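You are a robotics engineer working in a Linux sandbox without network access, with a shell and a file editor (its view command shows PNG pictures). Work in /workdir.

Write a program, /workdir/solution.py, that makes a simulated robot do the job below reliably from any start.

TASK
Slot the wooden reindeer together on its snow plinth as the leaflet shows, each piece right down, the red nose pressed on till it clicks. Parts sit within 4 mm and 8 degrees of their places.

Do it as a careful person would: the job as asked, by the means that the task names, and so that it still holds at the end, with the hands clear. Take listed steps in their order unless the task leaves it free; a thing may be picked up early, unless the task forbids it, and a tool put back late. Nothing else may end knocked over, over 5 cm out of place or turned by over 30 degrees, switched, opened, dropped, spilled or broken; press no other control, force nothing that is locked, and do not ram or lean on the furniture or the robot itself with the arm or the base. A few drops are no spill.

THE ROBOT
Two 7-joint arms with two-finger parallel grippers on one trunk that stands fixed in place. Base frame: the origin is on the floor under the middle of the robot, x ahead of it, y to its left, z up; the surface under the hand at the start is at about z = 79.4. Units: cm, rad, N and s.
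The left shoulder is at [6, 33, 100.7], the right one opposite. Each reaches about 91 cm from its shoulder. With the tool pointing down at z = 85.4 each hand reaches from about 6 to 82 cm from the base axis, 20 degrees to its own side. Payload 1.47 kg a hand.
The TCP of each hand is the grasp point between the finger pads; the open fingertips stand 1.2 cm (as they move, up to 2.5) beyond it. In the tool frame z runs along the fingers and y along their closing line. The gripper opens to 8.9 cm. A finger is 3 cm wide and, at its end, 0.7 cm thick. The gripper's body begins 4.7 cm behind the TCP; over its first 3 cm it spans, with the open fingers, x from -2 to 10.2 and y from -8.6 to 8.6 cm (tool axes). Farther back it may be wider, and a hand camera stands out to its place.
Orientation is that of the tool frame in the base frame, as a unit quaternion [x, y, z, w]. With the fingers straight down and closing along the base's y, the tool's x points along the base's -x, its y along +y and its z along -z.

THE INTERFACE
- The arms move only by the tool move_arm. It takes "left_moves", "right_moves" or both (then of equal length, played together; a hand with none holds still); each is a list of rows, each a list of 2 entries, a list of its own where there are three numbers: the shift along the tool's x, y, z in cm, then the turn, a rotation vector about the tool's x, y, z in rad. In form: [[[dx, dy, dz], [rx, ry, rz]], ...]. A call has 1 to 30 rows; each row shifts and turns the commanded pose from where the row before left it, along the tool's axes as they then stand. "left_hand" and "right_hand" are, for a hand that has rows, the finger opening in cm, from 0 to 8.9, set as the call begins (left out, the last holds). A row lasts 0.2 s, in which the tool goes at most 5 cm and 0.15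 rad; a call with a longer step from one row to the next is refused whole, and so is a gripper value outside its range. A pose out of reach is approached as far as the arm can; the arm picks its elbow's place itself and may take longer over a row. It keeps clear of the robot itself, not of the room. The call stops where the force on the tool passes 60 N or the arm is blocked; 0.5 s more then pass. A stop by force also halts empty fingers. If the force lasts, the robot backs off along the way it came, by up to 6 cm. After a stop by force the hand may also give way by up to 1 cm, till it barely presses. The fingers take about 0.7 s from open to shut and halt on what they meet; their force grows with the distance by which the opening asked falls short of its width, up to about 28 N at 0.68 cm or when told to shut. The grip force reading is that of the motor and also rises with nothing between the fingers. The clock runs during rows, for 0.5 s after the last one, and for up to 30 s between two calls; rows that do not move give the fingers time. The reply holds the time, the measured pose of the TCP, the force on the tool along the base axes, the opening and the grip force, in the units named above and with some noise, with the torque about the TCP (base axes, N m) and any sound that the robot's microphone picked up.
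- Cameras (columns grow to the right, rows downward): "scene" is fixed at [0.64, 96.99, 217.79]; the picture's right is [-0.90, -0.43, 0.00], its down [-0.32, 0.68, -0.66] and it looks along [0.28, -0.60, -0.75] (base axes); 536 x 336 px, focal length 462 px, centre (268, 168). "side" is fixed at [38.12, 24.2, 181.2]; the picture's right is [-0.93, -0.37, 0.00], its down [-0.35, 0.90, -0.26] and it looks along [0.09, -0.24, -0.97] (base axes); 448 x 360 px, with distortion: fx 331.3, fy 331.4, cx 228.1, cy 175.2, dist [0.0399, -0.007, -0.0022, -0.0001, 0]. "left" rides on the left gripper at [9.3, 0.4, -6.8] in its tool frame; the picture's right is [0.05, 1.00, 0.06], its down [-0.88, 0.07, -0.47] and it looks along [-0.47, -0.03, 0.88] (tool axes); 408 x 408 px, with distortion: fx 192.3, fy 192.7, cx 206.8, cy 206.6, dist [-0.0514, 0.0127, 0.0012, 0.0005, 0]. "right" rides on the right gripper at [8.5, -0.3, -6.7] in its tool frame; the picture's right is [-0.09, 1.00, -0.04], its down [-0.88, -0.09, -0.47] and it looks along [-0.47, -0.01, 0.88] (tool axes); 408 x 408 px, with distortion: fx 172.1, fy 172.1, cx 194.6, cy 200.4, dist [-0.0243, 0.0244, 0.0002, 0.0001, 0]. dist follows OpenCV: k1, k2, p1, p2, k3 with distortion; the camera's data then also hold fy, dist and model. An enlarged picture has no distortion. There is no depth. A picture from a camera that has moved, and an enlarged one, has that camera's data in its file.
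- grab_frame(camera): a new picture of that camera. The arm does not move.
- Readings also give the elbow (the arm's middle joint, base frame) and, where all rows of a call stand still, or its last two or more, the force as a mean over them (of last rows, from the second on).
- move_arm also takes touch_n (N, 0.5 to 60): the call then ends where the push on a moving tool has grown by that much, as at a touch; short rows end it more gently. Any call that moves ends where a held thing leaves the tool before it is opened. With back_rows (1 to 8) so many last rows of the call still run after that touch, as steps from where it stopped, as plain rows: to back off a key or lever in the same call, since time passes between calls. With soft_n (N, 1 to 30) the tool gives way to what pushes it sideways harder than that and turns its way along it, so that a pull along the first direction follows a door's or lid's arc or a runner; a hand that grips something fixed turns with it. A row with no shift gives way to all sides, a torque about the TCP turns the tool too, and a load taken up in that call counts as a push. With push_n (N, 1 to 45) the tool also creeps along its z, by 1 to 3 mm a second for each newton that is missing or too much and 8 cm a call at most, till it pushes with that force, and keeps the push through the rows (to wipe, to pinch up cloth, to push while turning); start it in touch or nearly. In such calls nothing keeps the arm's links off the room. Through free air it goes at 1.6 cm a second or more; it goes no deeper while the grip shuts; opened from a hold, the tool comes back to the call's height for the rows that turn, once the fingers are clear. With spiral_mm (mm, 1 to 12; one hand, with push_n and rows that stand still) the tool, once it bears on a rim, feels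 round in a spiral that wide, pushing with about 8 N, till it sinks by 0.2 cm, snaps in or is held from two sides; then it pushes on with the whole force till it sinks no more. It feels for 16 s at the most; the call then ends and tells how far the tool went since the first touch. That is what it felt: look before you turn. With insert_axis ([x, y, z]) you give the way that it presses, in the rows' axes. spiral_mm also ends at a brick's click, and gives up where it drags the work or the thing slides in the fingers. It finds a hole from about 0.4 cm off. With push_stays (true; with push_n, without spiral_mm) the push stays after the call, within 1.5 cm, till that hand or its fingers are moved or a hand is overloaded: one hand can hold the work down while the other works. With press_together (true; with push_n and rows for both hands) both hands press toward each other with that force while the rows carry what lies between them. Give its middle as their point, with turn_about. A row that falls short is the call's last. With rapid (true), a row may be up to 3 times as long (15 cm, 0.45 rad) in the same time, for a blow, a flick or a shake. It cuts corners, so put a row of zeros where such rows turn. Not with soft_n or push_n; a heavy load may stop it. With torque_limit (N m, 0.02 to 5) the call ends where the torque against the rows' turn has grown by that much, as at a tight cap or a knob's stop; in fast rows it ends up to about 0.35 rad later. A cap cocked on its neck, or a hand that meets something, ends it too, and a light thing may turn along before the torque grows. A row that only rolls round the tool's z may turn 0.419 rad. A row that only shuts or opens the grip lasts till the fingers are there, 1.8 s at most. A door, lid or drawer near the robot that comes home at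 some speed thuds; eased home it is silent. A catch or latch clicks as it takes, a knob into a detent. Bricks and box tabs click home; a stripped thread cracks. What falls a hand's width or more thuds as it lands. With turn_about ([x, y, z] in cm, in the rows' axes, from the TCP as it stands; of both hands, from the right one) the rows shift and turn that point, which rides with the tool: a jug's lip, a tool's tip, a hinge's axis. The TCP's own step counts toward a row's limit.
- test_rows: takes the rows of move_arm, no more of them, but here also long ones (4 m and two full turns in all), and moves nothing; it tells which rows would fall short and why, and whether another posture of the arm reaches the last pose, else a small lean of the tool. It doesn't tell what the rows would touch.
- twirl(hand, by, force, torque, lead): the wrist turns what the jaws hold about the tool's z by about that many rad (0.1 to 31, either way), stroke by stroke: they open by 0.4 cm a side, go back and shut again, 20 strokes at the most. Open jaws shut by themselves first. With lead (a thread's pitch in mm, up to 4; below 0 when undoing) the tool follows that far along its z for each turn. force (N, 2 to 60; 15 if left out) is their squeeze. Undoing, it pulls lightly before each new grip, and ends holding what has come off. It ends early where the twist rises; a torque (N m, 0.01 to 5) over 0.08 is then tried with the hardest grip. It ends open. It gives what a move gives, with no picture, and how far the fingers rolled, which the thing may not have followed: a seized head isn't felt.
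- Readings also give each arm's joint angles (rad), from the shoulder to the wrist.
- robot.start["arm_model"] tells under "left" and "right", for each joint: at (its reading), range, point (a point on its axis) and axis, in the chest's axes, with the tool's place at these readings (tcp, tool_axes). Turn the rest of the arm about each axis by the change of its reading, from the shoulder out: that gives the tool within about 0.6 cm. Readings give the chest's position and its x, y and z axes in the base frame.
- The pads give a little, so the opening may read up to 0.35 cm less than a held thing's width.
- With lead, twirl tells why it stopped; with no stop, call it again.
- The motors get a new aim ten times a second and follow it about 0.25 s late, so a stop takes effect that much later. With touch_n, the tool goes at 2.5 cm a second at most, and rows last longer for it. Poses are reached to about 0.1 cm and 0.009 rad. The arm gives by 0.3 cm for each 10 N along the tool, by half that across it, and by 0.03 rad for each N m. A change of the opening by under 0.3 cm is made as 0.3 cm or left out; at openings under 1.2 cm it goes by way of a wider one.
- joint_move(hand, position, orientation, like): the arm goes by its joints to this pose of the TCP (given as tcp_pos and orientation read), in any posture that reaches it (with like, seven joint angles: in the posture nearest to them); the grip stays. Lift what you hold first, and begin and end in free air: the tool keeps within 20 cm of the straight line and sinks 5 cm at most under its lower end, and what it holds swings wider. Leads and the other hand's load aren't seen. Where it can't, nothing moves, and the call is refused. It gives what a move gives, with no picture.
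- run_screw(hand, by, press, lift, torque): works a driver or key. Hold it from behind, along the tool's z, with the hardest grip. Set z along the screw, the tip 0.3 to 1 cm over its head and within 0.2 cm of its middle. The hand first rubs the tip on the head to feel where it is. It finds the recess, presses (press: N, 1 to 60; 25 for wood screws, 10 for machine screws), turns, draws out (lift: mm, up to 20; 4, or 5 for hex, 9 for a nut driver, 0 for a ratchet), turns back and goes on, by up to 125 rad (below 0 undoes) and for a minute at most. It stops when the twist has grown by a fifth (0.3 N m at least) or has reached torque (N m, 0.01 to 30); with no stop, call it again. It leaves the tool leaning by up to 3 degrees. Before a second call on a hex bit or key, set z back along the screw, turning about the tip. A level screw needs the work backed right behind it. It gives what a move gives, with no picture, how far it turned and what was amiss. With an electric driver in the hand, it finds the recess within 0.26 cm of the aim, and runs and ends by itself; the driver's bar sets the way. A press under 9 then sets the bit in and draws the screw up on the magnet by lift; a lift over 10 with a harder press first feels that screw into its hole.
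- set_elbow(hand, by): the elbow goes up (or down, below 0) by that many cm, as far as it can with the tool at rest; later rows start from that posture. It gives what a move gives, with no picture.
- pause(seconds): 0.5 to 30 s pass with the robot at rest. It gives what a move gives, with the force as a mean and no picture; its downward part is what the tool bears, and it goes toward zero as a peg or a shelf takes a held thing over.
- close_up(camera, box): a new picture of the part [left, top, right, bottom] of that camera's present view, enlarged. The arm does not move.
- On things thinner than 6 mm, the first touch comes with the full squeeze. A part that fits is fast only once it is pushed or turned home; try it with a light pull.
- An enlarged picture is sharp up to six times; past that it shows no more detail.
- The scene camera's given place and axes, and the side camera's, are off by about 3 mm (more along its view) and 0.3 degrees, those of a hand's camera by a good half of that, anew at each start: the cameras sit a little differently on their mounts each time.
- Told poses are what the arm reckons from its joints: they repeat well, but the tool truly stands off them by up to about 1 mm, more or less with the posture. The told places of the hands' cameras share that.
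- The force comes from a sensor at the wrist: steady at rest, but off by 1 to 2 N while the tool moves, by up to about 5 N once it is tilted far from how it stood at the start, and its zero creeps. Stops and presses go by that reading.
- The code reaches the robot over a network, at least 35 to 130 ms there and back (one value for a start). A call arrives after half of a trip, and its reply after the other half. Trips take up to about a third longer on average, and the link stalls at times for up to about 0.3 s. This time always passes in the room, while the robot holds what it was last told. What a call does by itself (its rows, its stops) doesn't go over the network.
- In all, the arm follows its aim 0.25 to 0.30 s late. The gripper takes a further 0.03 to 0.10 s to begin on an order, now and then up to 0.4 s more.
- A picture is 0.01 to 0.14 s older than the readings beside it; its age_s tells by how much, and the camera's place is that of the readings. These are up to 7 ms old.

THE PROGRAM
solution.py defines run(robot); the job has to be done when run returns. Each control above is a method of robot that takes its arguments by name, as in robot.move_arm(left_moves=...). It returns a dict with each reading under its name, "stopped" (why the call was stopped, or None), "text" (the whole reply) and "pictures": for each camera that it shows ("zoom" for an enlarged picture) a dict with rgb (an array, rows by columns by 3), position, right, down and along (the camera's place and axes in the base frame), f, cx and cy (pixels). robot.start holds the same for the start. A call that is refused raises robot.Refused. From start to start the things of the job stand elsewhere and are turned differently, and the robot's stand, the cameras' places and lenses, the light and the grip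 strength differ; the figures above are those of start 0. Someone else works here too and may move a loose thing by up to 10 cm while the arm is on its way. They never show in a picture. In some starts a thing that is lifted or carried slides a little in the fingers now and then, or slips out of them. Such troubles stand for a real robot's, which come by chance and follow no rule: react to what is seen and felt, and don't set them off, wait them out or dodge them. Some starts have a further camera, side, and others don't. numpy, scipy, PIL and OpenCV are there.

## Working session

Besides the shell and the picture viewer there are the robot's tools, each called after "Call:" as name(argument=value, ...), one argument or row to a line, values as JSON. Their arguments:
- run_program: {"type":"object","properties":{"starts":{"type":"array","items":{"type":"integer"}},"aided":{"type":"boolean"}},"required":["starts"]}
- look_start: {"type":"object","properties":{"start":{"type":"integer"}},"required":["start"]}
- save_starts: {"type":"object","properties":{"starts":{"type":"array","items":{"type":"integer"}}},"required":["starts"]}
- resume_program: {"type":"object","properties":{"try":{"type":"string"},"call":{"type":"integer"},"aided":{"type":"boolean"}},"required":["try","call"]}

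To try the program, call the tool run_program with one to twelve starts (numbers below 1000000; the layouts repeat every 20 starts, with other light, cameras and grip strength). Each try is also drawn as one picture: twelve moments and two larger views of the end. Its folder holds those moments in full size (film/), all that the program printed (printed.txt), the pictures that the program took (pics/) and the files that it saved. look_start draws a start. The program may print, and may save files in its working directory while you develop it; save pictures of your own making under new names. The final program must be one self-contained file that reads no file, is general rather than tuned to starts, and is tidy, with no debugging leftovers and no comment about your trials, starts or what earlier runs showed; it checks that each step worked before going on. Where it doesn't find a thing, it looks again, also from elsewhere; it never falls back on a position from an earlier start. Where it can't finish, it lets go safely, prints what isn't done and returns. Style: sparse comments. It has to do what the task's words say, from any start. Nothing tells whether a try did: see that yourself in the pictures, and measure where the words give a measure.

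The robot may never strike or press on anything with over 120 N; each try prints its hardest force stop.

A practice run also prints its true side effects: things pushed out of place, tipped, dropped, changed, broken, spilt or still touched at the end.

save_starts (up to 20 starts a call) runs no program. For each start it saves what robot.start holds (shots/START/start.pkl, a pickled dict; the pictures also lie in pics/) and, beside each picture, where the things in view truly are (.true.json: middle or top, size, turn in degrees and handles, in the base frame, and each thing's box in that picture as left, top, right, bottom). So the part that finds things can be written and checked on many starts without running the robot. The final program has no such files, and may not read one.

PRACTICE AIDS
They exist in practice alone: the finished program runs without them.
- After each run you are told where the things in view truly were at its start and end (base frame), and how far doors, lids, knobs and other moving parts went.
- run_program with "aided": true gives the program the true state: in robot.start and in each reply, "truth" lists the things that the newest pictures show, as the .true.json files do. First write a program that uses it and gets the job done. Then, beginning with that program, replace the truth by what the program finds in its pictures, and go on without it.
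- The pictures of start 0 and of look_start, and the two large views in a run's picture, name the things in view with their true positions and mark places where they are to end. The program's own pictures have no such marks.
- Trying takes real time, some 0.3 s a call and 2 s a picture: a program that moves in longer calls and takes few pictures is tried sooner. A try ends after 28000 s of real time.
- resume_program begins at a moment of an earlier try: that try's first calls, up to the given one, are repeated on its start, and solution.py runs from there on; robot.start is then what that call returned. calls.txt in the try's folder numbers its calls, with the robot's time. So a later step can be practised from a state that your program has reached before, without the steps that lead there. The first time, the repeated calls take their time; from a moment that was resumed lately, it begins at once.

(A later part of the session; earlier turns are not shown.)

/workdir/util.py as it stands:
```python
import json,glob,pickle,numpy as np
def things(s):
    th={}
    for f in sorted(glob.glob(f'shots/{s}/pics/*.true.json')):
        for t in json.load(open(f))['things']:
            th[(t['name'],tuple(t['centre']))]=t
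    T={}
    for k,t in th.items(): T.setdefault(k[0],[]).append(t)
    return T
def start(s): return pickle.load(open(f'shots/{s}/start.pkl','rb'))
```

```bash
cd /workdir && cat src/h_search.py lib.py n.sh sh.py
```

```text
# ---------------------------------------------------------------- searching for parts

PAIRS = np.triu_indices(3)


def silhouette(picture, thing, mask):
    points = thing.outline()
    if ((points - picture.T[:3, 3]) @ picture.T[:3, 2]).min() > 1:
        for polygon in thing.plate.shadows(np.round(picture.project(points)).astype(np.int32)):
            cv2.fillPoly(mask, [polygon], 1)


class Evidence:
    """What the pixels of a picture look like against the board, and how its edges run in the board's axes."""

    def __init__(self, picture, board):
        self.picture = picture
        u, v = np.meshgrid(np.arange(*BOARD[:2], 0.5), np.arange(*BOARD[2:], 0.5))
        pixels = picture.project(board.at(np.c_[u.ravel(), v.ravel(), 0 * u.ravel()]))
        pixels = pixels[picture.inside(pixels)]
        soft = cv2.GaussianBlur(picture.smooth, (0, 0), 0.6)
        colours = tint(soft)
        ground = sample(colours, pixels) if len(pixels) > 50 else colours.reshape(-1, 3)
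        light, red, yellow = np.moveaxis(colours - np.median(ground, axis=0), 2, 0)
        self.red = ramp(red - 0.5 * np.abs(yellow), 0.35, 0.6)
        self.dark = ramp(light, -0.3, -0.7) * (1 - self.red)
        self.dark *= 1 - cv2.morphologyEx(self.dark, cv2.MORPH_OPEN, np.ones((int(picture.f / 20),) * 2, np.uint8))
        self.light = ramp(light, 0.15, 0.4)
        self.wood = ramp(red + yellow, 0.15, 0.35) * (1 - self.red)

        gx, gy = (cv2.Sobel(np.log(soft + 25), -1, i, 1 - i) / 8 for i in (1, 0))
        power = (gx * gx + gy * gy).mean(2) + 0.035 ** 2
        c, s = ((v.mean(2) / power)[..., None] for v in (gx * gx - gy * gy, 2 * gx * gy))
        axes = board.T[:3, :3].T @ picture.T[:3, :3]
        grid = np.stack(np.meshgrid(*(np.arange(n) for n in picture.size)), -1)
        a, b = (axes[:, i] - (grid[..., i, None] - picture.centre[i]) / picture.f * axes[:, 2] for i in (0, 1))
        (a1, a2), (b1, b2) = ([w[..., k] for k in PAIRS] for w in (a, b))
        self.runs = c * (b1 * b2 - a1 * a2) - s * (a1 * b2 + b1 * a2)

        far = picture.T[:3, 3] + 60 * picture.rays(grid[4::8, 4::8])
        hidden = np.zeros(far.shape[:2])
        for T, opening in picture.hands:
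            hidden += hand_hides(T, opening, picture.T[:3, 3], far.reshape(-1, 3)).reshape(hidden.shape)
        self.hidden = cv2.resize(hidden, tuple(picture.size)) > 0.01

    def free(self, known):
        """The pixels that neither a hand nor a known thing accounts for."""
        mask = self.hidden.astype(np.uint8)
        for thing in known:
            silhouette(self.picture, thing, mask)
        return 1 - cv2.dilate(mask, np.ones((3, 3), np.uint8))

    def layers(self, kind, known):
        """Votes for a cut edge, a face and the six terms of an edge's run, then each pixel's weight."""
        face = {'saddle': self.red, 'tail': 0.5 - 0.5 * self.red, 'antlers': 0.5 + 0.3 * self.wood,
                'plinth': self.light}.get(kind, self.wood)
        votes = np.dstack([self.dark, np.maximum(face, 0.5 * self.dark) - 0.5, self.runs, np.ones_like(face)])
        votes = cv2.GaussianBlur((votes * self.free(known)[..., None]).astype(np.float32), (0, 0), 1.0)
        return [np.ascontiguousarray(v) for v in np.split(votes, 3, axis=2)]


class Scan:
    """Votes of several pictures, level by level over a zone of the board, for where one part is."""

    CELL = 0.25

    def __init__(self, part, evidence, known, board, zone):
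        self.part, self.board, self.levels = part, board, {}
        self.layers = [(e.picture, e.layers(part.kind, known)) for e in evidence]
        self.low = np.array(zone[::2]) * board.stretch[0]
        self.size = np.ceil((np.array(zone[1::2]) * board.stretch[0] - self.low) / self.CELL).astype(int)
        self.pad = int(0.6 * np.linalg.norm(part.plate.high - part.plate.low) / self.CELL) + 2

    def votes(self, level):
        if level not in self.levels:
            total, corner = 0, [*(self.low - self.pad * self.CELL), level * self.CELL]
            for picture, layers in self.layers:
                K = np.array([[picture.f, 0, picture.centre[0]], [0, picture.f, picture.centre[1]], [0, 0, 1]])
                M = inverse(picture.T) @ self.board.T
                H = K @ np.column_stack([M[:3, 0] * self.CELL, M[:3, 1] * self.CELL, apply(M, corner)])
                total += np.dstack([cv2.warpPerspective(layer, H, tuple(self.size + 2 * self.pad),
                                                        flags=cv2.INTER_LINEAR | cv2.WARP_INVERSE_MAP)
                                    for layer in layers])
            self.levels[level] = np.ascontiguousarray(np.moveaxis(total[..., :8] / (total[..., 8:] + 0.7), 2, 0))
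        return self.levels[level]

    def probes(self, A):
        """Points of the part, each with the weights that it gives to the eight votes."""
        plate, upright = self.part.plate, abs(A[2, 2]) < 0.5
        top = 0.0 if upright else plate.half * np.sign(A[2, 2])
        cut, inner, rim, tangents = (v[::max(1, len(v) // n)] for v, n in (
            (plate.points[plate.normals @ A[2, :2] > 0.6], 30), (plate.inner, 30), (plate.points, 70),
            (plate.tangents, 70)))
        sides = plate.half * (-1) ** np.arange(len(rim)) if upright else np.full(len(rim), top)
        return ([((*p, 0), {0: 1 / len(cut)}) for p in cut] + [((*p, top), {1: 1 / len(inner)}) for p in inner]
                + [((*p, side), dict(enumerate(2 / len(rim) * ((2 - np.eye(3)) * np.outer(t, t))[PAIRS], 2)))
                   for p, side, t in zip(rim, sides, unit(tangents @ A[:3, :2].T))])

    def poses(self, R, height, count):
        """The likeliest poses, with their scores, of the part tilted by R with its lowest point at this height."""
        plate, rest = self.part.plate, pose(R=R)
        middle = apply(rest @ self.part.shaping, (plate.low + plate.high) / 2)
        rest[:3, 3] = [-middle[0], -middle[1], height - apply(rest @ self.part.shaping, plate.corners)[:, 2].min()]
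        A, body = rest @ self.part.shaping, self.part.kind == 'body'
        repeats = 2 if R[2, 2] > 0.99 and not body else 1
        turns = np.radians(np.arange(0, 360 / repeats, 3 if body else 5))
        spins = np.array([rot(UP * turn) for turn in turns])
        scores = np.zeros((len(turns), self.size[1], self.size[0]), np.float32)
        for point, weights in self.probes(A):
            place = apply(A, point) / self.CELL
            vote = sum(np.float32(w) * self.votes(round(place[2]))[k] for k, w in weights.items())
            for score, (i, j, _) in zip(scores, np.round(spins @ place).astype(int) + self.pad):
                score += vote[j:j + self.size[1], i:i + self.size[0]]
        found = []
        for _ in range(count):
            k, j, i = np.unravel_index(scores.argmax(), scores.shape)
            place = [*(self.low + self.CELL * np.array([i, j])), 0]
            found.append((scores[k, j, i], self.board.T @ pose(place, spins[k]) @ rest))
            scores[np.cos((turns - turns[k]) * repeats) > 0.8, max(j - 5, 0):j + 6, max(i - 5, 0):i + 6] = -9
        return found

    def standing(self):
        return self.poses(np.eye(3), 0.0, 5)

    def lying(self):
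        heights = np.array([-BOARD_THICK, 0, HOLDER_HIGH / 2, HOLDER_HIGH, PLINTH_HIGH]) * self.board.stretch[1]
        found = [v for R in self.faces() for height in heights for v in self.poses(R, height, 4)]
        return best_of(found, 10) + [v for height in heights[[0, -1]] for v in self.poses(np.eye(3), height, 2)]

    def leaning(self):
        return best_of([v for R in self.faces() for tilt in (0.25, 0.5, 0.8, 1.1, 1.35, 1.57)
                        for way in np.arange(8) * np.pi / 4 for height in (0.0, 1.5)
                        for v in self.poses(rot(tilt * heading(way)) @ R, height, 1)], 24)

    def faces(self):
        return [rot([sign * np.pi / 2, 0, 0]) for sign in (1, -1)[:1 + (self.part.kind == 'body')]]


def best_of(scored, count):
    return sorted(scored, key=lambda v: -v[0])[:count]


def red_balls(evidence, known, radius):
    """Places where red blobs of the nose's size meet in two pictures."""
    rays, places = [], []
    for e in evidence:
        stats, middles = cv2.connectedComponentsWithStats(((e.red > 0.5) * e.free(known)).astype(np.uint8))[2:]
        for area, middle in zip(stats[1:, 4], middles[1:]):
            ray = e.picture.rays(middle)
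            if area > 20:
                rays.append((e.picture.T[:3, 3], unit(ray), np.sqrt(area / np.pi / (ray @ ray) ** 1.5) / e.picture.f))
    for i, a in enumerate(rays):
        for b in rays[:i]:
            if np.linalg.norm(a[0] - b[0]) < 4:
                continue
            lengths = np.linalg.lstsq(np.c_[a[1], -b[1]], b[0] - a[0], rcond=None)[0]
            ends = [v[0] + v[1] * length for v, length in zip((a, b), lengths)]
            sizes = lengths * [a[2], b[2]] / radius
            if np.linalg.norm(ends[0] - ends[1]) < 0.7 and sizes.min() > 0.55 and sizes.max() < 1.35 \
                    and all(np.linalg.norm(ends[0] - place) > 0.5 for place in places):
                places.append(np.mean(ends, 0))
    return places


def turn_hole(nose, way):
    """Turns the nose about its middle so that its hole opens this way."""
    nose.T = pose(nose.middle, pointing(-way, np.cross(way, [0.3, 1.0, 0.1]))) @ pose(-UP * NOSE_FLAT * nose.stretch[1])


def spot_hole(nose, pictures):
    """Turns the nose to where the pictures show its hole, a round patch with little red in it. True if they do."""
    ways, angles = spiral(3000), np.arange(12) * np.pi / 6
    a = unit(np.cross(ways, [0.3, 1.0, 0.1]))
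    ring = a[:, None] * np.cos(angles)[:, None] + np.cross(ways, a)[:, None] * np.sin(angles)[:, None]
    patch = np.concatenate([0.8 * ways[:, None] + radius * ring for radius in (0.12, 0.25, 0.35)], 1)
    rim = 0.7 * ways[:, None] + 0.62 * ring
    scores, weights = np.zeros(len(ways)), np.full(len(ways), 0.1)
    for picture in pictures:
        sight = unit(picture.T[:3, 3] - nose.middle)
        redness = picture.smooth[..., 0] - picture.smooth[..., 1]
        inner, outer = (sample(redness, picture.project(nose.middle + v * nose.stretch[0])) for v in (patch, rim))
        shown = in_sight(picture, (nose.middle + rim[:, ::3] * nose.stretch[0]).reshape(-1, 3), [])
        weight = ramp(ways @ sight, 0.3, 0.6) * shown.reshape(len(ways), -1).all(1)
        scores += weight * np.clip(1 - (inner.mean(1) + 4) / (np.percentile(outer, 30, axis=1) + 4), 0, 1)
        weights += weight
    scores /= weights
    note('hole', scores.max(), ways[scores.argmax()], np.degrees(np.arccos(-ways[scores.argmax(), 2])), off(nose))  #D
    if scores.max() > 0.35:
        turn_hole(nose, unit(np.maximum(scores - 0.85 * scores.max(), 0) @ ways))
    return scores.max() > 0.35


import glob,sys
NOW={}
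def note(*a): print(*a)
def shot(*a): return ''
for _f in ['a_head','c_pic','b_arm']+sorted(x[4:-3] for x in glob.glob('src/[d-z]_*.py')):
    exec(compile(open(f'src/{_f}.py').read(),f'src/{_f}.py','exec'))
from util import *
import time
np.set_printoptions(precision=3,suppress=True,linewidth=200)
class FakeArm:
    def __init__(s,side): s.side=side; s.correction=np.eye(4); s.out=1 if side=='left' else -1
def load(run):
    d=pickle.load(open(glob.glob(f'runs/{run}/log.pkl')[0],'rb'))
    arms={s:FakeArm(s) for s in('left','right')};P=[]
    for z in d['log']:
        T=z['told']
        p=Picture(dict(rgb=cv2.imdecode(z['jpg'],1),position=T[:3,3],right=T[:3,0],down=T[:3,1],along=T[:3,2],f=z['f'],cx=z['centre'][0]+.5,cy=z['centre'][1]+.5))
        p.arm=arms.get(z['side']);p.hands=z['hands'];p.tag=z['tag'];p.z=z;P.append(p)
    d['arms']=arms
    return d,P
def save(name,ims,cols=None,scale=1):
    cols=cols or len(ims);rows=[]
    for k in range(0,len(ims),cols):
        r=ims[k:k+cols];H=max(i.shape[0] for i in r)
        rows.append(np.hstack([np.pad(i,((0,H-i.shape[0]),(0,3),(0,0))) for i in r]))
    W=max(r.shape[1] for r in rows)
    im=np.vstack([np.pad(r,((0,3),(0,W-r.shape[1]),(0,0))) for r in rows])[...,::-1]
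    if scale!=1: im=cv2.resize(im,None,fx=scale,fy=scale,interpolation=cv2.INTER_AREA)
    cv2.imwrite(name,im)
def draw(p,traces,k=2):
    im=cv2.resize(p.rgb,None,fx=k,fy=k,interpolation=cv2.INTER_CUBIC)
    for t in traces:
        if t.picture is not p: continue
        px=(t.lines()[0]+.5)*k-.5
        for q,h in zip(px,t.hits()): cv2.circle(im,tuple(np.round(q*16).astype(int)),12,(0,255,0) if h else (255,0,255),-1,cv2.LINE_AA,4)
    return im
NAMES={'legs':'pair of legs','rib':'reindeer rib','saddle':'red saddle','tail':'white tail','ears':'pair of ears','antlers':'pair of antlers','body':'reindeer body','nose':'red nose','plinth':'snow plinth'}
def err(t,T):
    c=min(T[NAMES[t.kind]],key=lambda x:np.linalg.norm(t.middle-x['centre']))
    y=np.degrees(np.arctan2(t.T[1,0],t.T[0,0]))
    return (t.middle-c['centre']).round(2),round(float((y-c['yaw']+90)%180-90),1)
PL=make_plates()
def scene(d,P,k):
    F=d['fits'][k];st=F['stretch'].copy();hs=iter(HOLDERS)
    th=[Thing(kind,holder(next(hs)[2]) if kind=='holder' else PL[kind],st,T.copy()) for kind,T,_ in F['things']]
    tg=[t for t,f in zip(th,F['things']) if f[2]];pics=[]
    for n,T in F['pics']:
        p=P[n];p.arm=None;p.told=T;p.offset=np.zeros(3);pics.append(p)
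    return F,pics,th,tg
def overlay(d,P,k,z=1.3):
    F,pics,th,tg=scene(d,P,k);out=[]
    for p in pics:
        tr=[t for t in(Trace(p,x,th) for x in tg) if t.count]
        for t in tr:t.search(.1)
        im=draw(p,tr,z);cv2.putText(im,'#%d'%k,(3,14),0,.5,(255,255,0),1);out.append(im)
    return out
def rectify(p,O,a,b,xr,yr,ppc=60,gamma=1.0,grid=1.0,polys=()):
    import rect as R_
    T=p.T;c=dict(rgb=p.rgb,position=T[:3,3],right=T[:3,0],down=T[:3,1],along=T[:3,2],f=p.f,cx=p.centre[0]+.5,cy=p.centre[1]+.5)
    return R_.rect(c,O,a,b,xr,yr,ppc,gamma,grid,polys)
#!/bin/bash
# n.sh run [width] [from time]: compact notes
grep -v -E " view | found |^ +(File|try|if|for|raise|~|\^|[a-z_, ]+=|self)|Traceback" runs/$1/notes.txt | awk -v t=${3:-0} '$1+0>=t || $1+0==0' | sed -E "s/array//g; s/ +/ /g; s/'//g; s/\[ /[/g; s/ \]/]/g; s/-0\. /0 /g; s/ 0\. / 0 /g; s/([ [(-])0\./\1./g; s/stopped in row/row/; s/[(),]//g; s/\[-?\.? ?0? 0 -?\.\] \[-?\.? ?0? 0 -?\.\] //" | cut -c1-${2:-200}
from lib import *
# sh.py run k k k ... [run2 k ...]
ims=[];z=1.0;cols=4
for a in sys.argv[1:]:
    if a.startswith('z'): z=float(a[1:])
    elif a.startswith('c'): cols=int(a[1:])
    elif '_' in a: d,P=load(a)
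    elif a.startswith('r'): ims+=[cv2.resize(p.rgb,None,fx=z,fy=z) for p in scene(d,P,int(a[1:]))[1]]
    else: ims+=overlay(d,P,int(a),z)
save('v/a.png',ims,cols)
```

Call:
run_program(
  starts=[100,102,111,0,1,12,14,34],
  aided=true,
)

```text
start 100: the program ran to its end; ended at 685 s after 447 calls; force stops 0; side effects: none; picture: runs/034_start100/film.png
truly, at the start (base frame, cm): pair of legs middle [70.1, 26.9, 86.0], turned 29.0 degrees; pair of legs middle [68.8, 15.9, 86.0], turned 82.0 degrees; reindeer rib middle [58.4, 29.7, 83.1], turned -115.0 degrees; reindeer rib middle [58.9, 17.3, 83.1], turned 82.0 degrees; red saddle middle [49.9, 24.9, 83.4], turned 82.0 degrees; white tail middle [44.3, -18.8, 83.0], turned 92.0 degrees; pair of ears middle [40.6, -33.3, 82.0], turned 82.0 degrees; pair of antlers middle [51.4, -28.4, 85.0], turned 81.0 degrees; reindeer body middle [62.2, -30.3, 86.0], turned -98.0 degrees; red nose middle [43.0, -12.9, 81.1], turned -136.0 degrees; reindeer board middle [55.4, -3.5, 80.5], turned -98.0 degrees; snow plinth middle [60.3, -3.1, 81.1], turned -98.0 degrees
truly, at the end (base frame, cm): pair of legs middle [61.0, 2.3, 86.6], turned -8.0 degrees; pair of legs middle [59.6, -8.5, 86.6], turned -8.0 degrees; reindeer rib middle [60.7, -0.4, 91.7], turned -8.0 degrees; reindeer rib middle [60.0, -5.9, 91.7], turned 173.0 degrees; red saddle middle [60.3, -3.2, 92.0], turned 173.0 degrees; white tail middle [61.3, 4.4, 93.7], turned 172.0 degrees; pair of ears middle [59.4, -10.5, 99.3], turned -7.0 degrees; pair of antlers middle [59.0, -12.9, 102.1], turned -8.0 degrees; reindeer body middle [59.9, -6.2, 94.2], turned -97.0 degrees; red nose middle [58.5, -17.2, 99.6], turned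 -144.0 degrees; brass candle cup middle [61.3, -52.3, 81.8], turned -105.0 degrees
The reindeer is built.

start 102: the program ran to its end; ended at 652 s after 421 calls; force stops 0; side effects: none; picture: runs/034_start102/film.png
truly, at the start (base frame, cm): pair of legs middle [72.4, 18.8, 74.2], turned 69.0 degrees; pair of legs middle [68.0, 9.9, 74.2], turned 154.0 degrees; reindeer rib middle [62.4, 22.6, 71.5], turned 75.0 degrees; reindeer rib middle [59.7, 12.1, 71.5], turned 75.0 degrees; red saddle middle [54.1, 19.0, 71.8], turned 80.0 degrees; white tail middle [42.2, -17.1, 71.4], turned 75.0 degrees; pair of ears middle [36.3, -29.3, 70.5], turned 75.0 degrees; pair of antlers middle [50.4, -26.0, 73.2], turned 77.0 degrees; reindeer body middle [57.8, -29.0, 74.2], turned -105.0 degrees; red nose middle [40.9, -7.3, 69.7], turned -27.0 degrees; snow plinth middle [58.8, -5.5, 69.7], turned -105.0 degrees; reindeer board middle [54.6, -5.3, 69.1], turned -105.0 degrees; reindeer leaflet middle [82.5, -3.1, 80.5], turned -104.0 degrees; brass candle cup middle [57.5, -53.4, 70.3], turned -126.0 degrees
truly, at the end (base frame, cm): pair of legs middle [60.1, -0.9, 74.8], turned -15.0 degrees; pair of legs middle [57.7, -10.1, 74.8], turned 165.0 degrees; reindeer rib middle [58.3, -7.8, 79.4], turned 165.0 degrees; reindeer rib middle [59.5, -3.2, 79.4], turned 165.0 degrees; red saddle middle [58.9, -5.5, 79.7], turned 166.0 degrees; white tail middle [60.5, 0.8, 81.3], turned -15.0 degrees; pair of ears middle [57.3, -11.8, 86.4], turned -15.0 degrees; pair of antlers middle [56.8, -13.8, 89.0], turned 166.0 degrees; reindeer body middle [58.2, -8.1, 81.8], turned -104.0 degrees; red nose middle [55.8, -17.4, 86.7], turned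 -18.0 degrees; brass candle cup middle [57.5, -53.4, 70.3], turned -126.0 degrees; brass candle cup middle [53.4, -62.9, 70.3], turned -75.0 degrees; brass candle cup middle [64.3, -55.7, 70.3], turned -95.0 degrees
The reindeer is built.

start 111: the program ran to its end; ended at 695 s after 468 calls; force stops 0; side effects: none; picture: runs/034_start111/film.png
truly, at the start (base frame, cm): pair of legs middle [49.7, 26.4, 80.4], turned 163.0 degrees; pair of legs middle [51.9, 13.3, 80.4], turned -138.0 degrees; reindeer rib middle [41.9, 23.4, 77.7], turned 97.0 degrees; reindeer rib middle [45.1, 11.5, 77.7], turned 105.0 degrees; red saddle middle [32.4, 18.0, 78.0], turned 103.0 degrees; white tail middle [38.0, -20.1, 77.6], turned 97.0 degrees; pair of ears middle [40.6, -30.3, 76.7], turned 105.0 degrees; pair of antlers middle [45.9, -27.6, 79.4], turned 97.0 degrees; reindeer body middle [54.5, -24.0, 80.3], turned -86.0 degrees; red nose middle [34.8, -15.4, 75.9], turned 178.0 degrees; reindeer board middle [45.0, -4.9, 75.3], turned -83.0 degrees; snow plinth middle [48.9, -3.5, 75.9], turned -83.0 degrees
truly, at the end (base frame, cm): pair of legs middle [48.3, 1.1, 80.9], turned -173.0 degrees; pair of legs middle [49.5, -8.1, 80.9], turned -173.0 degrees; reindeer rib middle [49.2, -5.8, 85.5], turned 8.0 degrees; reindeer rib middle [48.6, -1.2, 85.5], turned -172.0 degrees; red saddle middle [48.9, -3.5, 85.8], turned -173.0 degrees; white tail middle [48.0, 2.8, 87.3], turned 8.0 degrees; pair of ears middle [49.7, -9.8, 92.3], turned -173.0 degrees; pair of antlers middle [49.9, -11.8, 94.8], turned 7.0 degrees; reindeer body middle [49.2, -6.1, 87.8], turned -83.0 degrees; red nose middle [50.4, -15.4, 92.6], turned -174.0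 degrees; brass candle cup middle [64.2, -53.5, 76.6], turned -34.0 degrees; reindeer board middle [45.0, -4.9, 75.3], turned -83.0 degrees; snow plinth middle [48.9, -3.5, 75.9], turned -83.0 degrees
The reindeer is built.

start 0: the program ran to its end; ended at 812 s after 361 calls; force stops 0; side effects: none; picture: runs/034_start0/film.png
truly, at the start (base frame, cm): pair of legs middle [70.1, 26.9, 86.0], turned 29.0 degrees; pair of legs middle [68.8, 15.9, 86.0], turned 82.0 degrees; reindeer rib middle [58.4, 29.7, 83.1], turned -115.0 degrees; reindeer rib middle [58.9, 17.3, 83.1], turned 82.0 degrees; red saddle middle [49.9, 24.9, 83.4], turned 82.0 degrees; white tail middle [44.3, -18.8, 83.0], turned 92.0 degrees; pair of ears middle [40.6, -33.3, 82.0], turned 82.0 degrees; pair of antlers middle [51.4, -28.4, 85.0], turned 81.0 degrees; reindeer body middle [62.2, -30.3, 86.0], turned -98.0 degrees; red nose middle [43.0, -12.9, 81.1], turned -136.0 degrees; reindeer board middle [55.4, -3.5, 80.5], turned -98.0 degrees; snow plinth middle [60.3, -3.1, 81.1], turned -98.0 degrees
truly, at the end (base frame, cm): pair of legs middle [47.8, 2.8, 80.6], turned -1.0 degrees; pair of legs middle [59.5, -8.7, 86.6], turned -7.0 degrees; reindeer rib middle [58.4, 29.7, 83.1], turned -115.0 degrees; reindeer rib middle [58.6, 17.3, 83.1], turned 82.0 degrees; red saddle middle [49.9, 24.9, 83.4], turned 82.0 degrees; white tail middle [44.3, -18.8, 83.0], turned 92.0 degrees; pair of ears middle [40.6, -33.3, 82.0], turned 82.0 degrees; pair of antlers middle [51.4, -28.4, 85.0], turned 81.0 degrees; reindeer body middle [62.2, -30.3, 86.0], turned -98.0 degrees; red nose middle [43.0, -12.9, 81.1], turned -136.0 degrees; brass candle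 cup middle [61.3, -52.3, 81.8], turned -105.0 degrees
Not done: hind legs, body, nose, front rib, hind rib, saddle, tail, ears, antlers (the legs has been moved).

start 1: the program ran to its end; ended at 746 s after 622 calls; force stops 0; side effects: deer nose on the floor; picture: runs/034_start1/film.png
truly, at the start (base frame, cm): pair of legs middle [68.8, 27.5, 78.1], turned 6.0 degrees; pair of legs middle [65.3, 14.4, 78.1], turned 20.0 degrees; reindeer rib middle [57.5, 29.1, 75.3], turned 68.0 degrees; reindeer rib middle [56.3, 16.7, 75.3], turned 76.0 degrees; red saddle middle [48.8, 24.6, 75.6], turned 76.0 degrees; white tail middle [37.8, -14.8, 75.2], turned 76.0 degrees; pair of ears middle [36.3, -27.3, 74.3], turned 82.0 degrees; pair of antlers middle [46.8, -24.3, 77.1], turned 77.0 degrees; reindeer body middle [54.7, -27.4, 78.1], turned -104.0 degrees; red nose middle [41.3, -4.1, 73.5], turned -19.0 degrees; reindeer leaflet middle [82.1, -14.4, 84.7], turned -121.0 degrees; snow plinth middle [55.6, -2.2, 73.5], turned -104.0 degrees; reindeer board middle [51.1, -2.1, 72.9], turned -104.0 degrees; brass candle cup middle [55.6, -53.4, 74.2], turned -157.0 degrees; beeswax candle middle [66.6, -59.5, 77.1], turned -157.0 degrees; brass candle cup middle [59.3, -61.8, 74.2], turned -91.0 degrees
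truly, at the end (base frame, cm): pair of legs middle [56.9, 2.7, 78.7], turned -15.0 degrees; pair of legs middle [54.4, -7.1, 78.7], turned -15.0 degrees; reindeer rib middle [57.5, 29.1, 75.3], turned 68.0 degrees; reindeer rib middle [56.3, 16.7, 75.3], turned 76.0 degrees; red saddle middle [48.8, 24.6, 75.6], turned 76.0 degrees; white tail middle [37.8, -14.8, 75.2], turned 76.0 degrees; pair of ears middle [36.3, -27.3, 74.3], turned 82.0 degrees; pair of antlers middle [46.8, -24.3, 77.1], turned 77.0 degrees; reindeer body middle [54.9, -5.0, 85.9], turned -105.0 degrees; red nose middle [22.3, 25.2, 0.0], turned -35.0 degrees; brass candle cup middle [55.6, -53.4, 74.2], turned -157.0 degrees; brass candle cup middle [59.3, -61.8, 74.2], turned -91.0 degrees; beeswax candle middle [66.6, -59.5, 77.1], turned -157.0 degrees; brass candle cup middle [48.9, -70.4, 74.2], turned -131.0 degrees
Not done: nose, front rib, hind rib, saddle, tail, ears, antlers (the nose was not found).

start 12: the program ran to its end; ended at 629 s after 421 calls; force stops 0; side effects: none; picture: runs/034_start12/film.png
truly, at the start (base frame, cm): pair of legs middle [58.2, 13.1, 86.5], turned -167.0 degrees; pair of legs middle [57.2, 3.6, 86.5], turned 21.0 degrees; reindeer rib middle [49.4, 16.1, 83.5], turned 81.0 degrees; reindeer rib middle [45.0, 4.8, 83.5], turned 75.0 degrees; red saddle middle [37.0, 11.4, 83.8], turned 71.0 degrees; white tail middle [29.0, -30.3, 83.4], turned 86.0 degrees; pair of ears middle [31.0, -42.9, 82.4], turned 76.0 degrees; pair of antlers middle [37.2, -38.8, 85.4], turned 91.0 degrees; reindeer body middle [50.0, -41.6, 86.4], turned -99.0 degrees; red nose middle [26.3, -33.7, 81.5], turned -22.0 degrees; reindeer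 board middle [43.9, -15.7, 80.9], turned -99.0 degrees; snow plinth middle [48.5, -15.5, 81.5], turned -99.0 degrees; reindeer leaflet middle [79.3, -11.1, 93.7], turned -93.0 degrees
truly, at the end (base frame, cm): pair of legs middle [49.4, -10.4, 87.0], turned 171.0 degrees; pair of legs middle [47.7, -20.8, 87.0], turned -9.0 degrees; reindeer rib middle [48.1, -18.2, 92.2], turned 171.0 degrees; reindeer rib middle [48.9, -13.0, 92.2], turned 171.0 degrees; red saddle middle [48.5, -15.6, 92.5], turned -9.0 degrees; white tail middle [49.7, -8.4, 94.2], turned 170.0 degrees; pair of ears middle [47.4, -22.6, 99.8], turned -9.0 degrees; pair of antlers middle [47.0, -25.0, 102.6], turned 171.0 degrees; reindeer body middle [48.0, -18.5, 94.7], turned -99.0 degrees; red nose middle [46.4, -29.1, 100.1], turned 60.0 degrees; reindeer board middle [43.9, -15.8, 80.9], turned -99.0 degrees; snow plinth middle [48.5, -15.6, 81.5], turned -99.0 degrees
The reindeer is built.

start 14: the program ran to its end; ended at 295 s after 216 calls; force stops 0; side effects: none; picture: runs/034_start14/film.png
truly, at the start (base frame, cm): pair of legs middle [72.4, 28.9, 87.2], turned 15.0 degrees; pair of legs middle [70.5, 17.1, 87.2], turned -171.0 degrees; reindeer rib middle [62.7, 31.5, 84.2], turned 83.0 degrees; reindeer rib middle [61.3, 19.4, 84.2], turned 83.0 degrees; red saddle middle [52.4, 26.6, 84.5], turned 83.0 degrees; white tail middle [46.4, -15.9, 84.1], turned 83.0 degrees; pair of ears middle [47.7, -29.6, 83.1], turned 77.0 degrees; pair of antlers middle [55.1, -25.1, 86.1], turned 83.0 degrees; reindeer body middle [65.7, -26.7, 87.1], turned -97.0 degrees; red nose middle [41.4, -10.9, 81.4], turned 165.0 degrees; reindeer board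 middle [58.5, -0.9, 81.6], turned -97.0 degrees; snow plinth middle [63.2, -0.4, 82.3], turned -97.0 degrees
truly, at the end (base frame, cm): pair of legs middle [63.7, 5.0, 87.8], turned -6.0 degrees; pair of legs middle [62.5, -5.6, 87.8], turned 174.0 degrees; reindeer rib middle [62.7, 31.5, 84.2], turned 83.0 degrees; reindeer rib middle [61.3, 19.4, 84.2], turned 83.0 degrees; red saddle middle [52.4, 26.6, 84.5], turned 83.0 degrees; white tail middle [46.4, -15.9, 84.1], turned 83.0 degrees; pair of ears middle [47.7, -29.6, 83.1], turned 77.0 degrees; pair of antlers middle [55.1, -25.1, 86.1], turned 83.0 degrees; reindeer body middle [62.8, -3.3, 95.4], turned -96.0 degrees; red nose middle [41.4, -10.9, 81.4], turned 165.0 degrees
Not done: nose, front rib, hind rib, saddle, tail, ears, antlers (no grasp was found for the nose).

start 34: the program ran to its end; ended at 766 s after 519 calls; force stops 0; side effects: none; picture: runs/034_start34/film.png
truly, at the start (base frame, cm): pair of legs middle [72.4, 28.9, 87.2], turned 15.0 degrees; pair of legs middle [70.5, 17.1, 87.2], turned -171.0 degrees; reindeer rib middle [62.7, 31.5, 84.2], turned 83.0 degrees; reindeer rib middle [61.3, 19.4, 84.2], turned 83.0 degrees; red saddle middle [52.4, 26.6, 84.5], turned 83.0 degrees; white tail middle [46.4, -15.9, 84.1], turned 83.0 degrees; pair of ears middle [47.7, -29.6, 83.1], turned 77.0 degrees; pair of antlers middle [55.1, -25.1, 86.1], turned 83.0 degrees; reindeer body middle [65.7, -26.7, 87.1], turned -97.0 degrees; red nose middle [38.7, -11.0, 81.4], turned -86.0 degrees; reindeer board middle [58.5, -0.9, 81.6], turned -97.0 degrees; snow plinth middle [63.2, -0.4, 82.3], turned -97.0 degrees
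truly, at the end (base frame, cm): pair of legs middle [63.7, 4.9, 87.8], turned -6.0 degrees; pair of legs middle [62.5, -5.7, 87.8], turned 174.0 degrees; reindeer rib middle [62.8, 31.6, 84.2], turned 83.0 degrees; reindeer rib middle [61.3, 19.4, 84.2], turned 83.0 degrees; red saddle middle [52.4, 26.6, 84.5], turned 83.0 degrees; white tail middle [46.4, -15.9, 84.1], turned 83.0 degrees; pair of ears middle [47.7, -29.6, 83.1], turned 77.0 degrees; pair of antlers middle [55.1, -25.1, 86.1], turned 83.0 degrees; reindeer body middle [62.8, -3.4, 95.4], turned -96.0 degrees; red nose middle [51.1, 5.2, 82.3], turned -121.0 degrees
Not done: nose, front rib, hind rib, saddle, tail, ears, antlers (no grasp suits the nose).
```

```bash
cd /workdir && ./n.sh 034_start0 190 100 | head -70; echo; ./n.sh 034_start1 190 230 | head -60
```

```text
 102.7 support #2 [167 .93 280 .99] [[-.07 -.05 0  0  0  .14]] [. .02 .04]
 102.7 piece legs #3 .97 [.02 -.06 .05 0 .18 -.] [87 .87 240 1.0] true [-.01 .04 .03] 0
 104.7 support #4 [162 .96 276 .99] [[.01 .02 0  0  0  -.04]] [.01 .01 .04]
 104.7 piece legs #5 .95 [-.03 .01 -.01 0 .18 .] [91 .8 281 1.0] true [.06 -.01 .08] 0
 108.9 ! left move_arm [. 0 -.2] row 4 left hand: touch
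 108.9 down [.04 1.2 .]
 110.5 support #6 [167 .94 276 .99] [[.04 0  0  0  0  .08]] [.02 .01 .04]
 110.5 piece legs #7 .96 [-.01 .03 -.01 0 -.11 -.] [89 .87 254 .99] true [-.01 .06 .01] 0
 112.3 support #8 [165 .94 275 .99] [[-.01 .01 0  0  0  -.01]] [.02 .01 .04]
 112.3 piece legs #9 .96 [-.01 -.01 .02 0 -.02 .] [91 .82 283 1.0] true [.09 .06 .03] 0
 116.6 ! left move_arm [.2 0 .5] row 3 left hand: touch
 116.6 down [.11 1.2 .]
 118.3 support #10 [172 .97 277 .99] [[.01 0  0  0  0  -.01]] [.02 0 .04]
 118.3 piece legs #11 .94 [0 -.01 -.03 0 .03 -.] [89 .8 254 .99] true [.04 0  -.01] 0
 120.0 support #12 [149 .98 276 .99] [[0  -.02 0  0  0  .03]] [.01 .01 .04]
 120.0 piece legs #13 .96 [.05 .01 .01 0 -.11 -.] [92 .84 282 1.0] true [.06 -.01 .07] 0
 125.3 ! left move_arm [.2 -.1 .6] row 8 left hand: touch
 125.3 down [.03 0 .02]
 128.6 support #14 [170 .96 248 .99] [[-.01 -.02 0  0  0  .83]] [.02 .01 .04]
 128.6 piece legs #15 .96 [-.04 .02 .05 -.28 .11 -.58] [109 .85 270 1.0] true [.02 .03 .09] 0
 128.6 SEATED front legs .05 .06 .31
 128.6 crowded right
 139.4 pick legs left faces .32 tip [. 0 7.97] [. 1. .] [. 0 -1.] z [. 0 -1.]
 146.3 confirm legs #16 .36 [124] [.02 .09 0 .09 .01 .1]
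 146.3 LOST legs has been moved [-20.02 5.8 5.76]
 146.3 TROUBLE the legs has been moved
 160.2 confirm body #17 .0 [] [. 0 0 0 0 -.]
 160.2 confirm antlers #18 .0 [] [. 0 . 0 0 -.]
 160.2 confirm saddle #19 .83 [105 86] [.01 -.02 -.03 -.19 .02 .01]
 160.2 confirm nose #20 .0 [] [. 0 . 0 . .]
 160.2 confirm rib #21 .93 [76 102 104] [-.02 .01 .01 .04 .02 -.12]
 160.2 confirm rib #22 .93 [76 102 104] [-.02 .01 .01 .04 .02 -.12]
 160.2 confirm ears #23 .0 [] [. 0 . 0 0 -.]
 160.2 confirm tail #24 .0 [] [. 0 . 0 0 .]
 160.2 FOUND legs .93 [-31.21 5.61 5.76] y [-.8 -.6 -.] z [0 0 1.] true [.08 .09 .05] 0
 160.2 search legs [-30.99 -6.99 -6.5 14.] #25
 164.7 pick legs left faces .32 tip [. 0 7.97] [. 1. .] [. 0 -1.] z [0 0 -1.]
 167.1 confirm legs #26 .86 [130] [-.02 .02 .01 -.08 .14 .07]
 172.0 grip .64 .63 [.3 -.1 .2] [-.04 .03 -.04]
 176.9 ! left move_arm [.5 -.6 .2] row 7 left hand: the held thing left the tool; the commanded pose is now the measured one
 176.9 LOST legs slipped out of the fingers [-17.19 2.34 13.35]
 176.9 TROUBLE the legs slipped out of the fingers
 186.9 confirm body #27 .0 [] [. 0 0 0 0 -.]
 186.9 confirm antlers #28 .0 [] [. 0 . 0 0 -.]
 186.9 confirm saddle #29 .88 [102 120 94] [-.03 .02 -.01 .03 -.01 -.23]
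 186.9 confirm nose #30 .0 [] [. 0 . 0 . .]
 186.9 confirm rib #31 .64 [64 101 92] [. -.47 -.04 1. -.02 .2]
 186.9 confirm rib #32 .67 [103 101 91] [-.01 -.43 -.06 1.25 -.02 .03]
 186.9 confirm ears #33 .0 [] [. 0 . 0 0 -.]
 186.9 confirm tail #34 .0 [] [. 0 . 0 0 .]
 186.9 FOUND legs .97 [-14.42 0 1.32] y [-.28 -.17 .94] z [.49 -.87 -.01] true [-.01 .04 .01] 90
 186.9 search legs [-28.31 -4.31 -9.78 14.] #35
 186.9 passing 2.88 1
 186.9 pick legs left edges 2.54 tip [2.44 .32 5.73] [1. 0 .] [. -.9 .43] z [-.29 -.43 -.86]
 205.4 confirm legs #36 .72 [293] [.04 .01 -.06 -.46 .08 -.17]
 211.4 grip 1.48 1.34 [.9 -.1 4.1] [.11 -.06 -.21]
 217.9 take right tip [. 0 7.97] [. 0 -1.] [-4.97 -14.79 14.16] [-.05 -.85 -.53]
 229.0 piece legs #37 .16 [. 0 . 0 0 -.] [116 .22 184 .11] true [-.07 .62 .36] 60
 229.0 TROUBLE the legs was not seen in the fingers
 229.0 put down legs [-.07 -.99 -.15] [-.02 -.29 -.96]
 237.8 ! left move_arm [.2 .3 1.4] row 12 left hand: touch
 250.8 crowded left
 264.5 confirm body #38 .96 [210] [.03 .1 .03 -.06 .05 -.19]
 264.5 confirm antlers #39 .0 [] [. 0 . 0 0 -.]
 264.5 confirm saddle #40 .9 [63 124] [. -.02 .02 -.15 0 .14]
 264.5 confirm nose #41 .59 [48 48] [0 .19 -.08 0 . .]
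 264.5 confirm rib #42 .88 [80 106 100] [.1 .11 0 .83 -.12 .34]
 264.5 confirm rib #43 .89 [91 115 106] [.1 .13 .01 .87 -.15 .03]
 264.5 confirm ears #44 .0 [] [. 0 . 0 0 -.]
 264.5 confirm tail #45 .91 [74] [.07 .07 .02 .01 -.01 -.17]

 231.1 pick legs left faces .29 tip [. 0 7.36] [. -1. .] [. 0 -1.] z [. 0 -1.]
 236.8 confirm legs #46 .86 [127] [.07 .06 -.02 .31 -.14 .33]
 241.8 grip .6 .58 [.7 -.3 .2] [.09 .06 -.03]
 246.4 support #47 [174 .94 188 .98] [[-.02 0  0  0  0  -.03]] [.06 -.1 -.09]
 246.4 piece legs #48 .98 [-.14 .02 .11 0 .2 .] [84 .9 295 1.0] true [-.05 .05 -.02] 1
 248.3 support #49 [165 .96 178 .99] [[-.01 -.01 0  0  0  -.03]] [.05 -.1 -.09]
 248.3 piece legs #50 .98 [-.02 -.01 -.01 0 -.03 .] [92 .91 324 1.0] true [-.08 .04 -.04] 0
 252.3 ! left move_arm [.4 -.5 .4] row 3 left hand: touch
 252.3 down [.04 1.17 .01]
 253.9 support #51 [178 .93 187 .99] [[-.01 0  0  0  0  .04]] [.05 -.09 -.09]
 253.9 piece legs #52 .98 [-.05 0 -.02 0 .41 .] [84 .89 315 1.0] true [-.02 .09 -.06] 0
 255.7 support #53 [153 .99 177 .98] [[-.01 .02 0  0  0  .01]] [.06 -.08 -.08]
 255.7 piece legs #54 .97 [.05 .05 0 0 -.09 .] [88 .86 326 .99] true [-.01 .05 -.08] 0
 260.4 ! left move_arm [1. -.6 .8] row 7 left hand: touch
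 260.4 down [.11 .07 .01]
 263.7 support #55 [159 .97 153 .98] [[-.02 .06 0  0  0  -.28]] [.05 -.09 -.09]
 263.7 piece legs #56 .96 [-.04 .02 0 .06 .47 -.34] [112 .88 315 .99] true [-.06 .08 -.04] 0
 263.7 SEATED hind legs .03 .07 .11
 271.6 pick body right faces .63 tip [2.33 0 2.55] [. 1. .] [. 0 -1.] z [0 0 -1.]
 277.4 confirm body #57 .83 [336] [-.1 .08 .01 -.18 .1 -.01]
 282.7 grip .6 .58 [-.6 .3 .] [.01 .04 -.03]
 288.5 support #58 [137 .97 95 .95 322 .89 256 .98] [[-.08 -.02 -.02 0  0  -.13] [-.07 .01 -.01 .05 .02 -.01]] [.02 .08 .]
 288.5 piece body #59 .84 [.01 -.04 .04 0 -.03 -.] [124 .78 371 .87] true [-.1  .1  -.13] 0
 290.6 support #60 [131 .98 103 .92 301 .86 240 .99] [[.05 -.04 -.02 .02 -.01 -.06] [.05 -.01 -.02 .04 .03 .07]] [.05 .08 .01]
 290.6 piece body #61 .83 [.05 .11 .01 0 -.03 -.] [140 .81 371 .84] true [-.02 .12 -.13] 0
 297.7 ! right move_arm [.1 .1 .7] row 17 right hand: touch
 297.7 down [.09 .01 .]
 301.0 support #62 [134 .97 113 .96 231 .9 186 .99] [[-.03 -.02 -.01 -.19 .01 .08] [-.05 .02 -.01 .15 .02 .14]] [.03 .08 -.01]
 301.0 piece body #63 .84 [.07 -.06 .02 .05 .08 -.19] [290 .92 453 .79] true [-.03 .16 -.1] 0
 301.0 SEATED body .01 .02 .2
 308.3 pick nose right ball .0 tip [. 0 .19] [1. 0 .] [. 0 -1.] z [. 0 -1.]
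 308.3 crowded right
 318.1 confirm nose #64 .94 [48] [-.01 -.03 -.01 0 . .]
 321.9 grip 1.88 1.94 [. -.1 .] [.05 -.01 .01]
 325.6 ! right move_arm [.2 .2 -.3] heard: thud | row 8 right hand: the held thing left the tool; the commanded pose is now the measured one
 325.6 LOST nose slipped out of the fingers [5.27 -13.23 21.42]
 325.6 TROUBLE the nose slipped out of the fingers
 337.0 support #65 [247 1.0 142 .99] [[-.01 .01 0  0  0  -.01]] [.04 .05 -.03]
 337.0 piece legs #66 .99 [-.02 -.03 0 -.41 0 -.27] [250 .99 276 .98] true [-.1  .14 -.08] 0
 337.0 SEATED front legs .05 .03 .14
 337.0 support #67 [150 .98 204 .99] [[.01 -.02 0  0  0  -.01]] [.04 .12 -.02]
 337.0 piece legs #68 .99 [.01 .03 -.03 -.07 .13 -.16] [266 1.0 255 .98] true [.  .11 -.08] 0
 337.0 SEATED hind legs .01 .04 .16
 337.0 support #69 [230 .99 240 .98 218 .89 181 .98] [[-.02 -.04 .05 -.35 0  -.1] [-.03 -.02 .04 -.05 .03 -.11]] [.03 .05 .03]
 337.0 piece body #70 .85 [-.01 -.07 .07 -.58 0 -.] [481 .96 518 .75] true [-.07 .16 -.02] 0
 337.0 SEATED body .06 .04 .72
 346.4 confirm antlers #71 .94 [74 509] [-.11 -.02 -.02 .01 -.04 -.52]
 346.4 confirm saddle #72 .0 [] [. 0 0 . 0 .]
 346.4 confirm rib #73 .94 [56 74] [.02 -.05 .1 -.03 -.02 -1.07]
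 346.4 confirm rib #74 .94 [56 74] [.02 -.05 .1 -.03 -.02 -1.06]
 346.4 confirm ears #75 .86 [63] [.03 -.06 0 -.04 -.05 -.09]
 346.4 confirm tail #76 .96 [44 79 70] [-.11 -.04 .06 -.12 -.07 .41]
 346.4 hole .04 [-.07 -.05 1.] 174.87 true [-.01 .05 -.09] 122
 346.4 FOUND nose .71 [4.84 -12.17 .84] y [-.97 -.25 .] z [. 0 1.] true [-.01 .05 -.09] 122
 346.4 search nose [-6.58 17.42 -25.61 -1.61] #77
 346.4 pick nose right ball .0 tip [. 0 .19] [.92 .38 .] [. 0 -1.] z [. 0 -1.]
 352.4 confirm nose #78 .96 [48] [.04 -.08 -.01 0 . .]
 355.3 ! right move_arm [-.2 .2 .4] row 9 right hand: touch
 356.5 grip 1.84 1.94 [.1 -.2 .7] [.03 .06 .31]
 358.0 piece nose #79 .54 [. 0 0 0 0 -.] [32 .59] true [-.1  .07 .02] 122
```

```bash
cd /workdir && ./n.sh 034_start0 190 264 | grep -v confirm | head -50; echo; ./n.sh 034_start1 170 356 | grep -v -E "confirm|support|SEATED|piece (legs|body)" | head -70
```

```text
 264.5 search legs [-16.25 7.75 -24.48 -.48] #46
 288.2 elbow right [-2.24 -.69 2.17 .92 .75 1.93 -2.43] [-.01 .64 .82 .96 -.21 1.77 -1.98]
 291.5 crowded right
 301.3 hole .05 [-.05 .12 .99] 172.75 true [.11 -.17 -.09] 0
 301.3 FOUND nose .67 [12.23 -15.63 .72] y [-.99 -.14 .] z [. 0 1.] true [.11 -.17 -.09] 0
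 301.3 search legs [-14 14 -22 8] #55
 330.4 search legs [-36 -14 -16 9] #64
 356.9 search legs [4 37 -20 8] #73
 356.9 TROUBLE the legs was not found
 386.2 search legs [-16.25 7.75 -24.48 -.48] #82
 412.0 crowded right
 419.2 search legs [-14 14 -22 8] #91
 448.0 search legs [-36 -14 -16 9] #100
 473.6 FOUND legs .75 [28.91 -25.63 5.91] y [. -1. -.04] z [-.91 .01 -.42] true [-28.62 -19.5  -.4] 0
 473.6 search legs [4 37 -20 8] #109
 503.4 pick legs right faces 1.15 tip [.76 0 9.16] [. -1. .] [.91 0 -.41] z [-.08 -.75 -.66]
 510.1 LOST legs has been moved [28.91 -25.63 5.91]
 510.1 TROUBLE the legs has been moved
 525.4 search legs [15.42 39.42 -36.32 -12.32] #119
 557.1 FOUND legs .71 [27.67 -25.65 6.64] y [0 1. .04] z [-.81 .02 -.58] true [-28.47 -18.27 .32] 0
 557.1 search legs [4 37 -20 8] #128
 579.9 pick legs right faces 1.25 tip [-.09 0 7.63] [. 1. .] [-.91 0 -.41] z [-.1 -.86 -.5]
 585.1 LOST legs has been moved [27.67 -25.65 6.64]
 585.1 TROUBLE the legs has been moved
 601.4 search legs [14.25 38.25 -36.33 -12.33] #138
 629.9 test right right hand would fall short: row 1 2 row 1: joint 1 3 at its end 1 is at the shoulder; short by .9 cm and .035 rad; another posture of the arm reaches the last pose
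 645.3 search legs [4 37 -20 8] #147
 668.8 elbow right [-.15 .79 1.24 .95 -.51 1.83 -1.83] [-.01 .64 .82 .96 -.21 1.77 -1.98]
 675.3 search legs [-14 14 -22 8] #156
 702.8 search legs [-36 -14 -16 9] #165
 702.8 TROUBLE the legs was not found
 732.3 search legs [14.25 38.25 -36.33 -12.33] #174
 764.4 FOUND legs .73 [27.44 -25.62 5.84] y [0 1. .04] z [-.78 .02 -.63] true [-28.41 -18.04 -.48] 0
 764.4 search legs [4 37 -20 8] #183
 792.6 pick legs right faces 1.52 tip [1.03 0 6.67] [. 1. .] [-.91 0 -.41] z [-.1 -.89 -.45]
 797.9 LOST legs has been moved [27.44 -25.62 5.84]
 797.9 TROUBLE the legs has been moved

 356.5 grip 1.84 1.94 [.1 -.2 .7] [.03 .06 .31]
 358.0 piece nose #79 .54 [. 0 0 0 0 -.] [32 .59] true [-.1  .07 .02] 122
 370.2 piece nose #80 .49 [. 0 0 . 0 -.] [35 .31 35 .66] true [-.08 -.02 .04] 99
 377.5 piece nose #81 .62 [.01 .01 -.11 0 0 -.] [32 .59 21 .67] true [-.09 -.03 -.07] 122
 377.5 hole .32 [-.66 -.06 .75] 138.42 true [-.09 -.03 -.07] 122
 385.3 piece nose #82 .73 [.17 .11 -.14 0 0 -.] [35 .74 36 .72] true [.12 .21 -.13] 115
 385.3 hole .0 [-.65 .62 -.44] 64.1 true [.12 .21 -.13] 115
 385.3 TROUBLE no grasp suits the nose
 385.3 put down nose [-.54 -.72 .43] [-.26 -.35 -.9]
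 385.3 crowded right
 400.2 ! right move_arm [1.8 .5 -.9] row 12 right hand: touch
 403.5 crowded left
 436.9 hole .04 [-.03 .26 .96] 164.58 true [.05 .02 -.11] 146
 436.9 FOUND nose .69 [-3.12 -12.38 .81] y [-.97 -.25 .] z [. 0 1.] true [.05 .02 -.11] 146
 436.9 search nose [-16.01 7.99 -24.54 -.54] #95
 436.9 pick nose left ball .0 tip [. 0 .19] [-.92 .38 .] [. 0 -1.] z [. 0 -1.]
 446.6 grip 1.88 1.94 [1.2 .2 .8] [-.08 -.03 .01]
 448.1 piece nose #97 .51 [. 0 0 0 0 .] [0 0 -.6] [. 0 .] [34 .53] true [.03 .12 -.18] 146
 452.0 ! left move_arm [1.4 -.2 .5] heard: thud | row 7 left hand: the held thing left the tool; the commanded pose is now the measured one
 452.0 LOST nose slipped out of the fingers [-2.85 -12.57 16.25]
 452.0 TROUBLE the nose slipped out of the fingers
 453.1 ! left move_arm [1.3 .3 .5] heard: thud thud
 477.7 search nose [-14.94 9.06 -24.93 -.93] #110
 482.4 crowded right
 489.3 search nose [-14 14 -22 8] #117
 498.2 search nose [-36 -14 -16 9] #124
 506.2 search nose [4 37 -20 8] #131
 506.2 TROUBLE the nose was not found
 535.0 search nose [-14.94 9.06 -24.93 -.93] #144
 539.6 crowded right
 550.1 search nose [-14 14 -22 8] #151
 559.0 search nose [-36 -14 -16 9] #158
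 567.0 search nose [4 37 -20 8] #165
 567.0 TROUBLE the nose was not found
 595.7 search nose [-14.94 9.06 -24.93 -.93] #178
 600.3 crowded right
 607.3 search nose [-14 14 -22 8] #185
 616.2 search nose [-36 -14 -16 9] #192
 623.8 search nose [4 37 -20 8] #199
 623.8 TROUBLE the nose was not found
 652.5 search nose [-14.94 9.06 -24.93 -.93] #212
 657.2 crowded right
 664.4 search nose [-14 14 -22 8] #219
 673.2 search nose [-36 -14 -16 9] #226
 681.4 search nose [4 37 -20 8] #233
 681.4 TROUBLE the nose was not found
 710.4 search nose [-14.94 9.06 -24.93 -.93] #246
 715.0 crowded right
 722.8 search nose [-14 14 -22 8] #253
 732.5 search nose [-36 -14 -16 9] #260
 740.2 search nose [4 37 -20 8] #267
 740.2 TROUBLE the nose was not found
```

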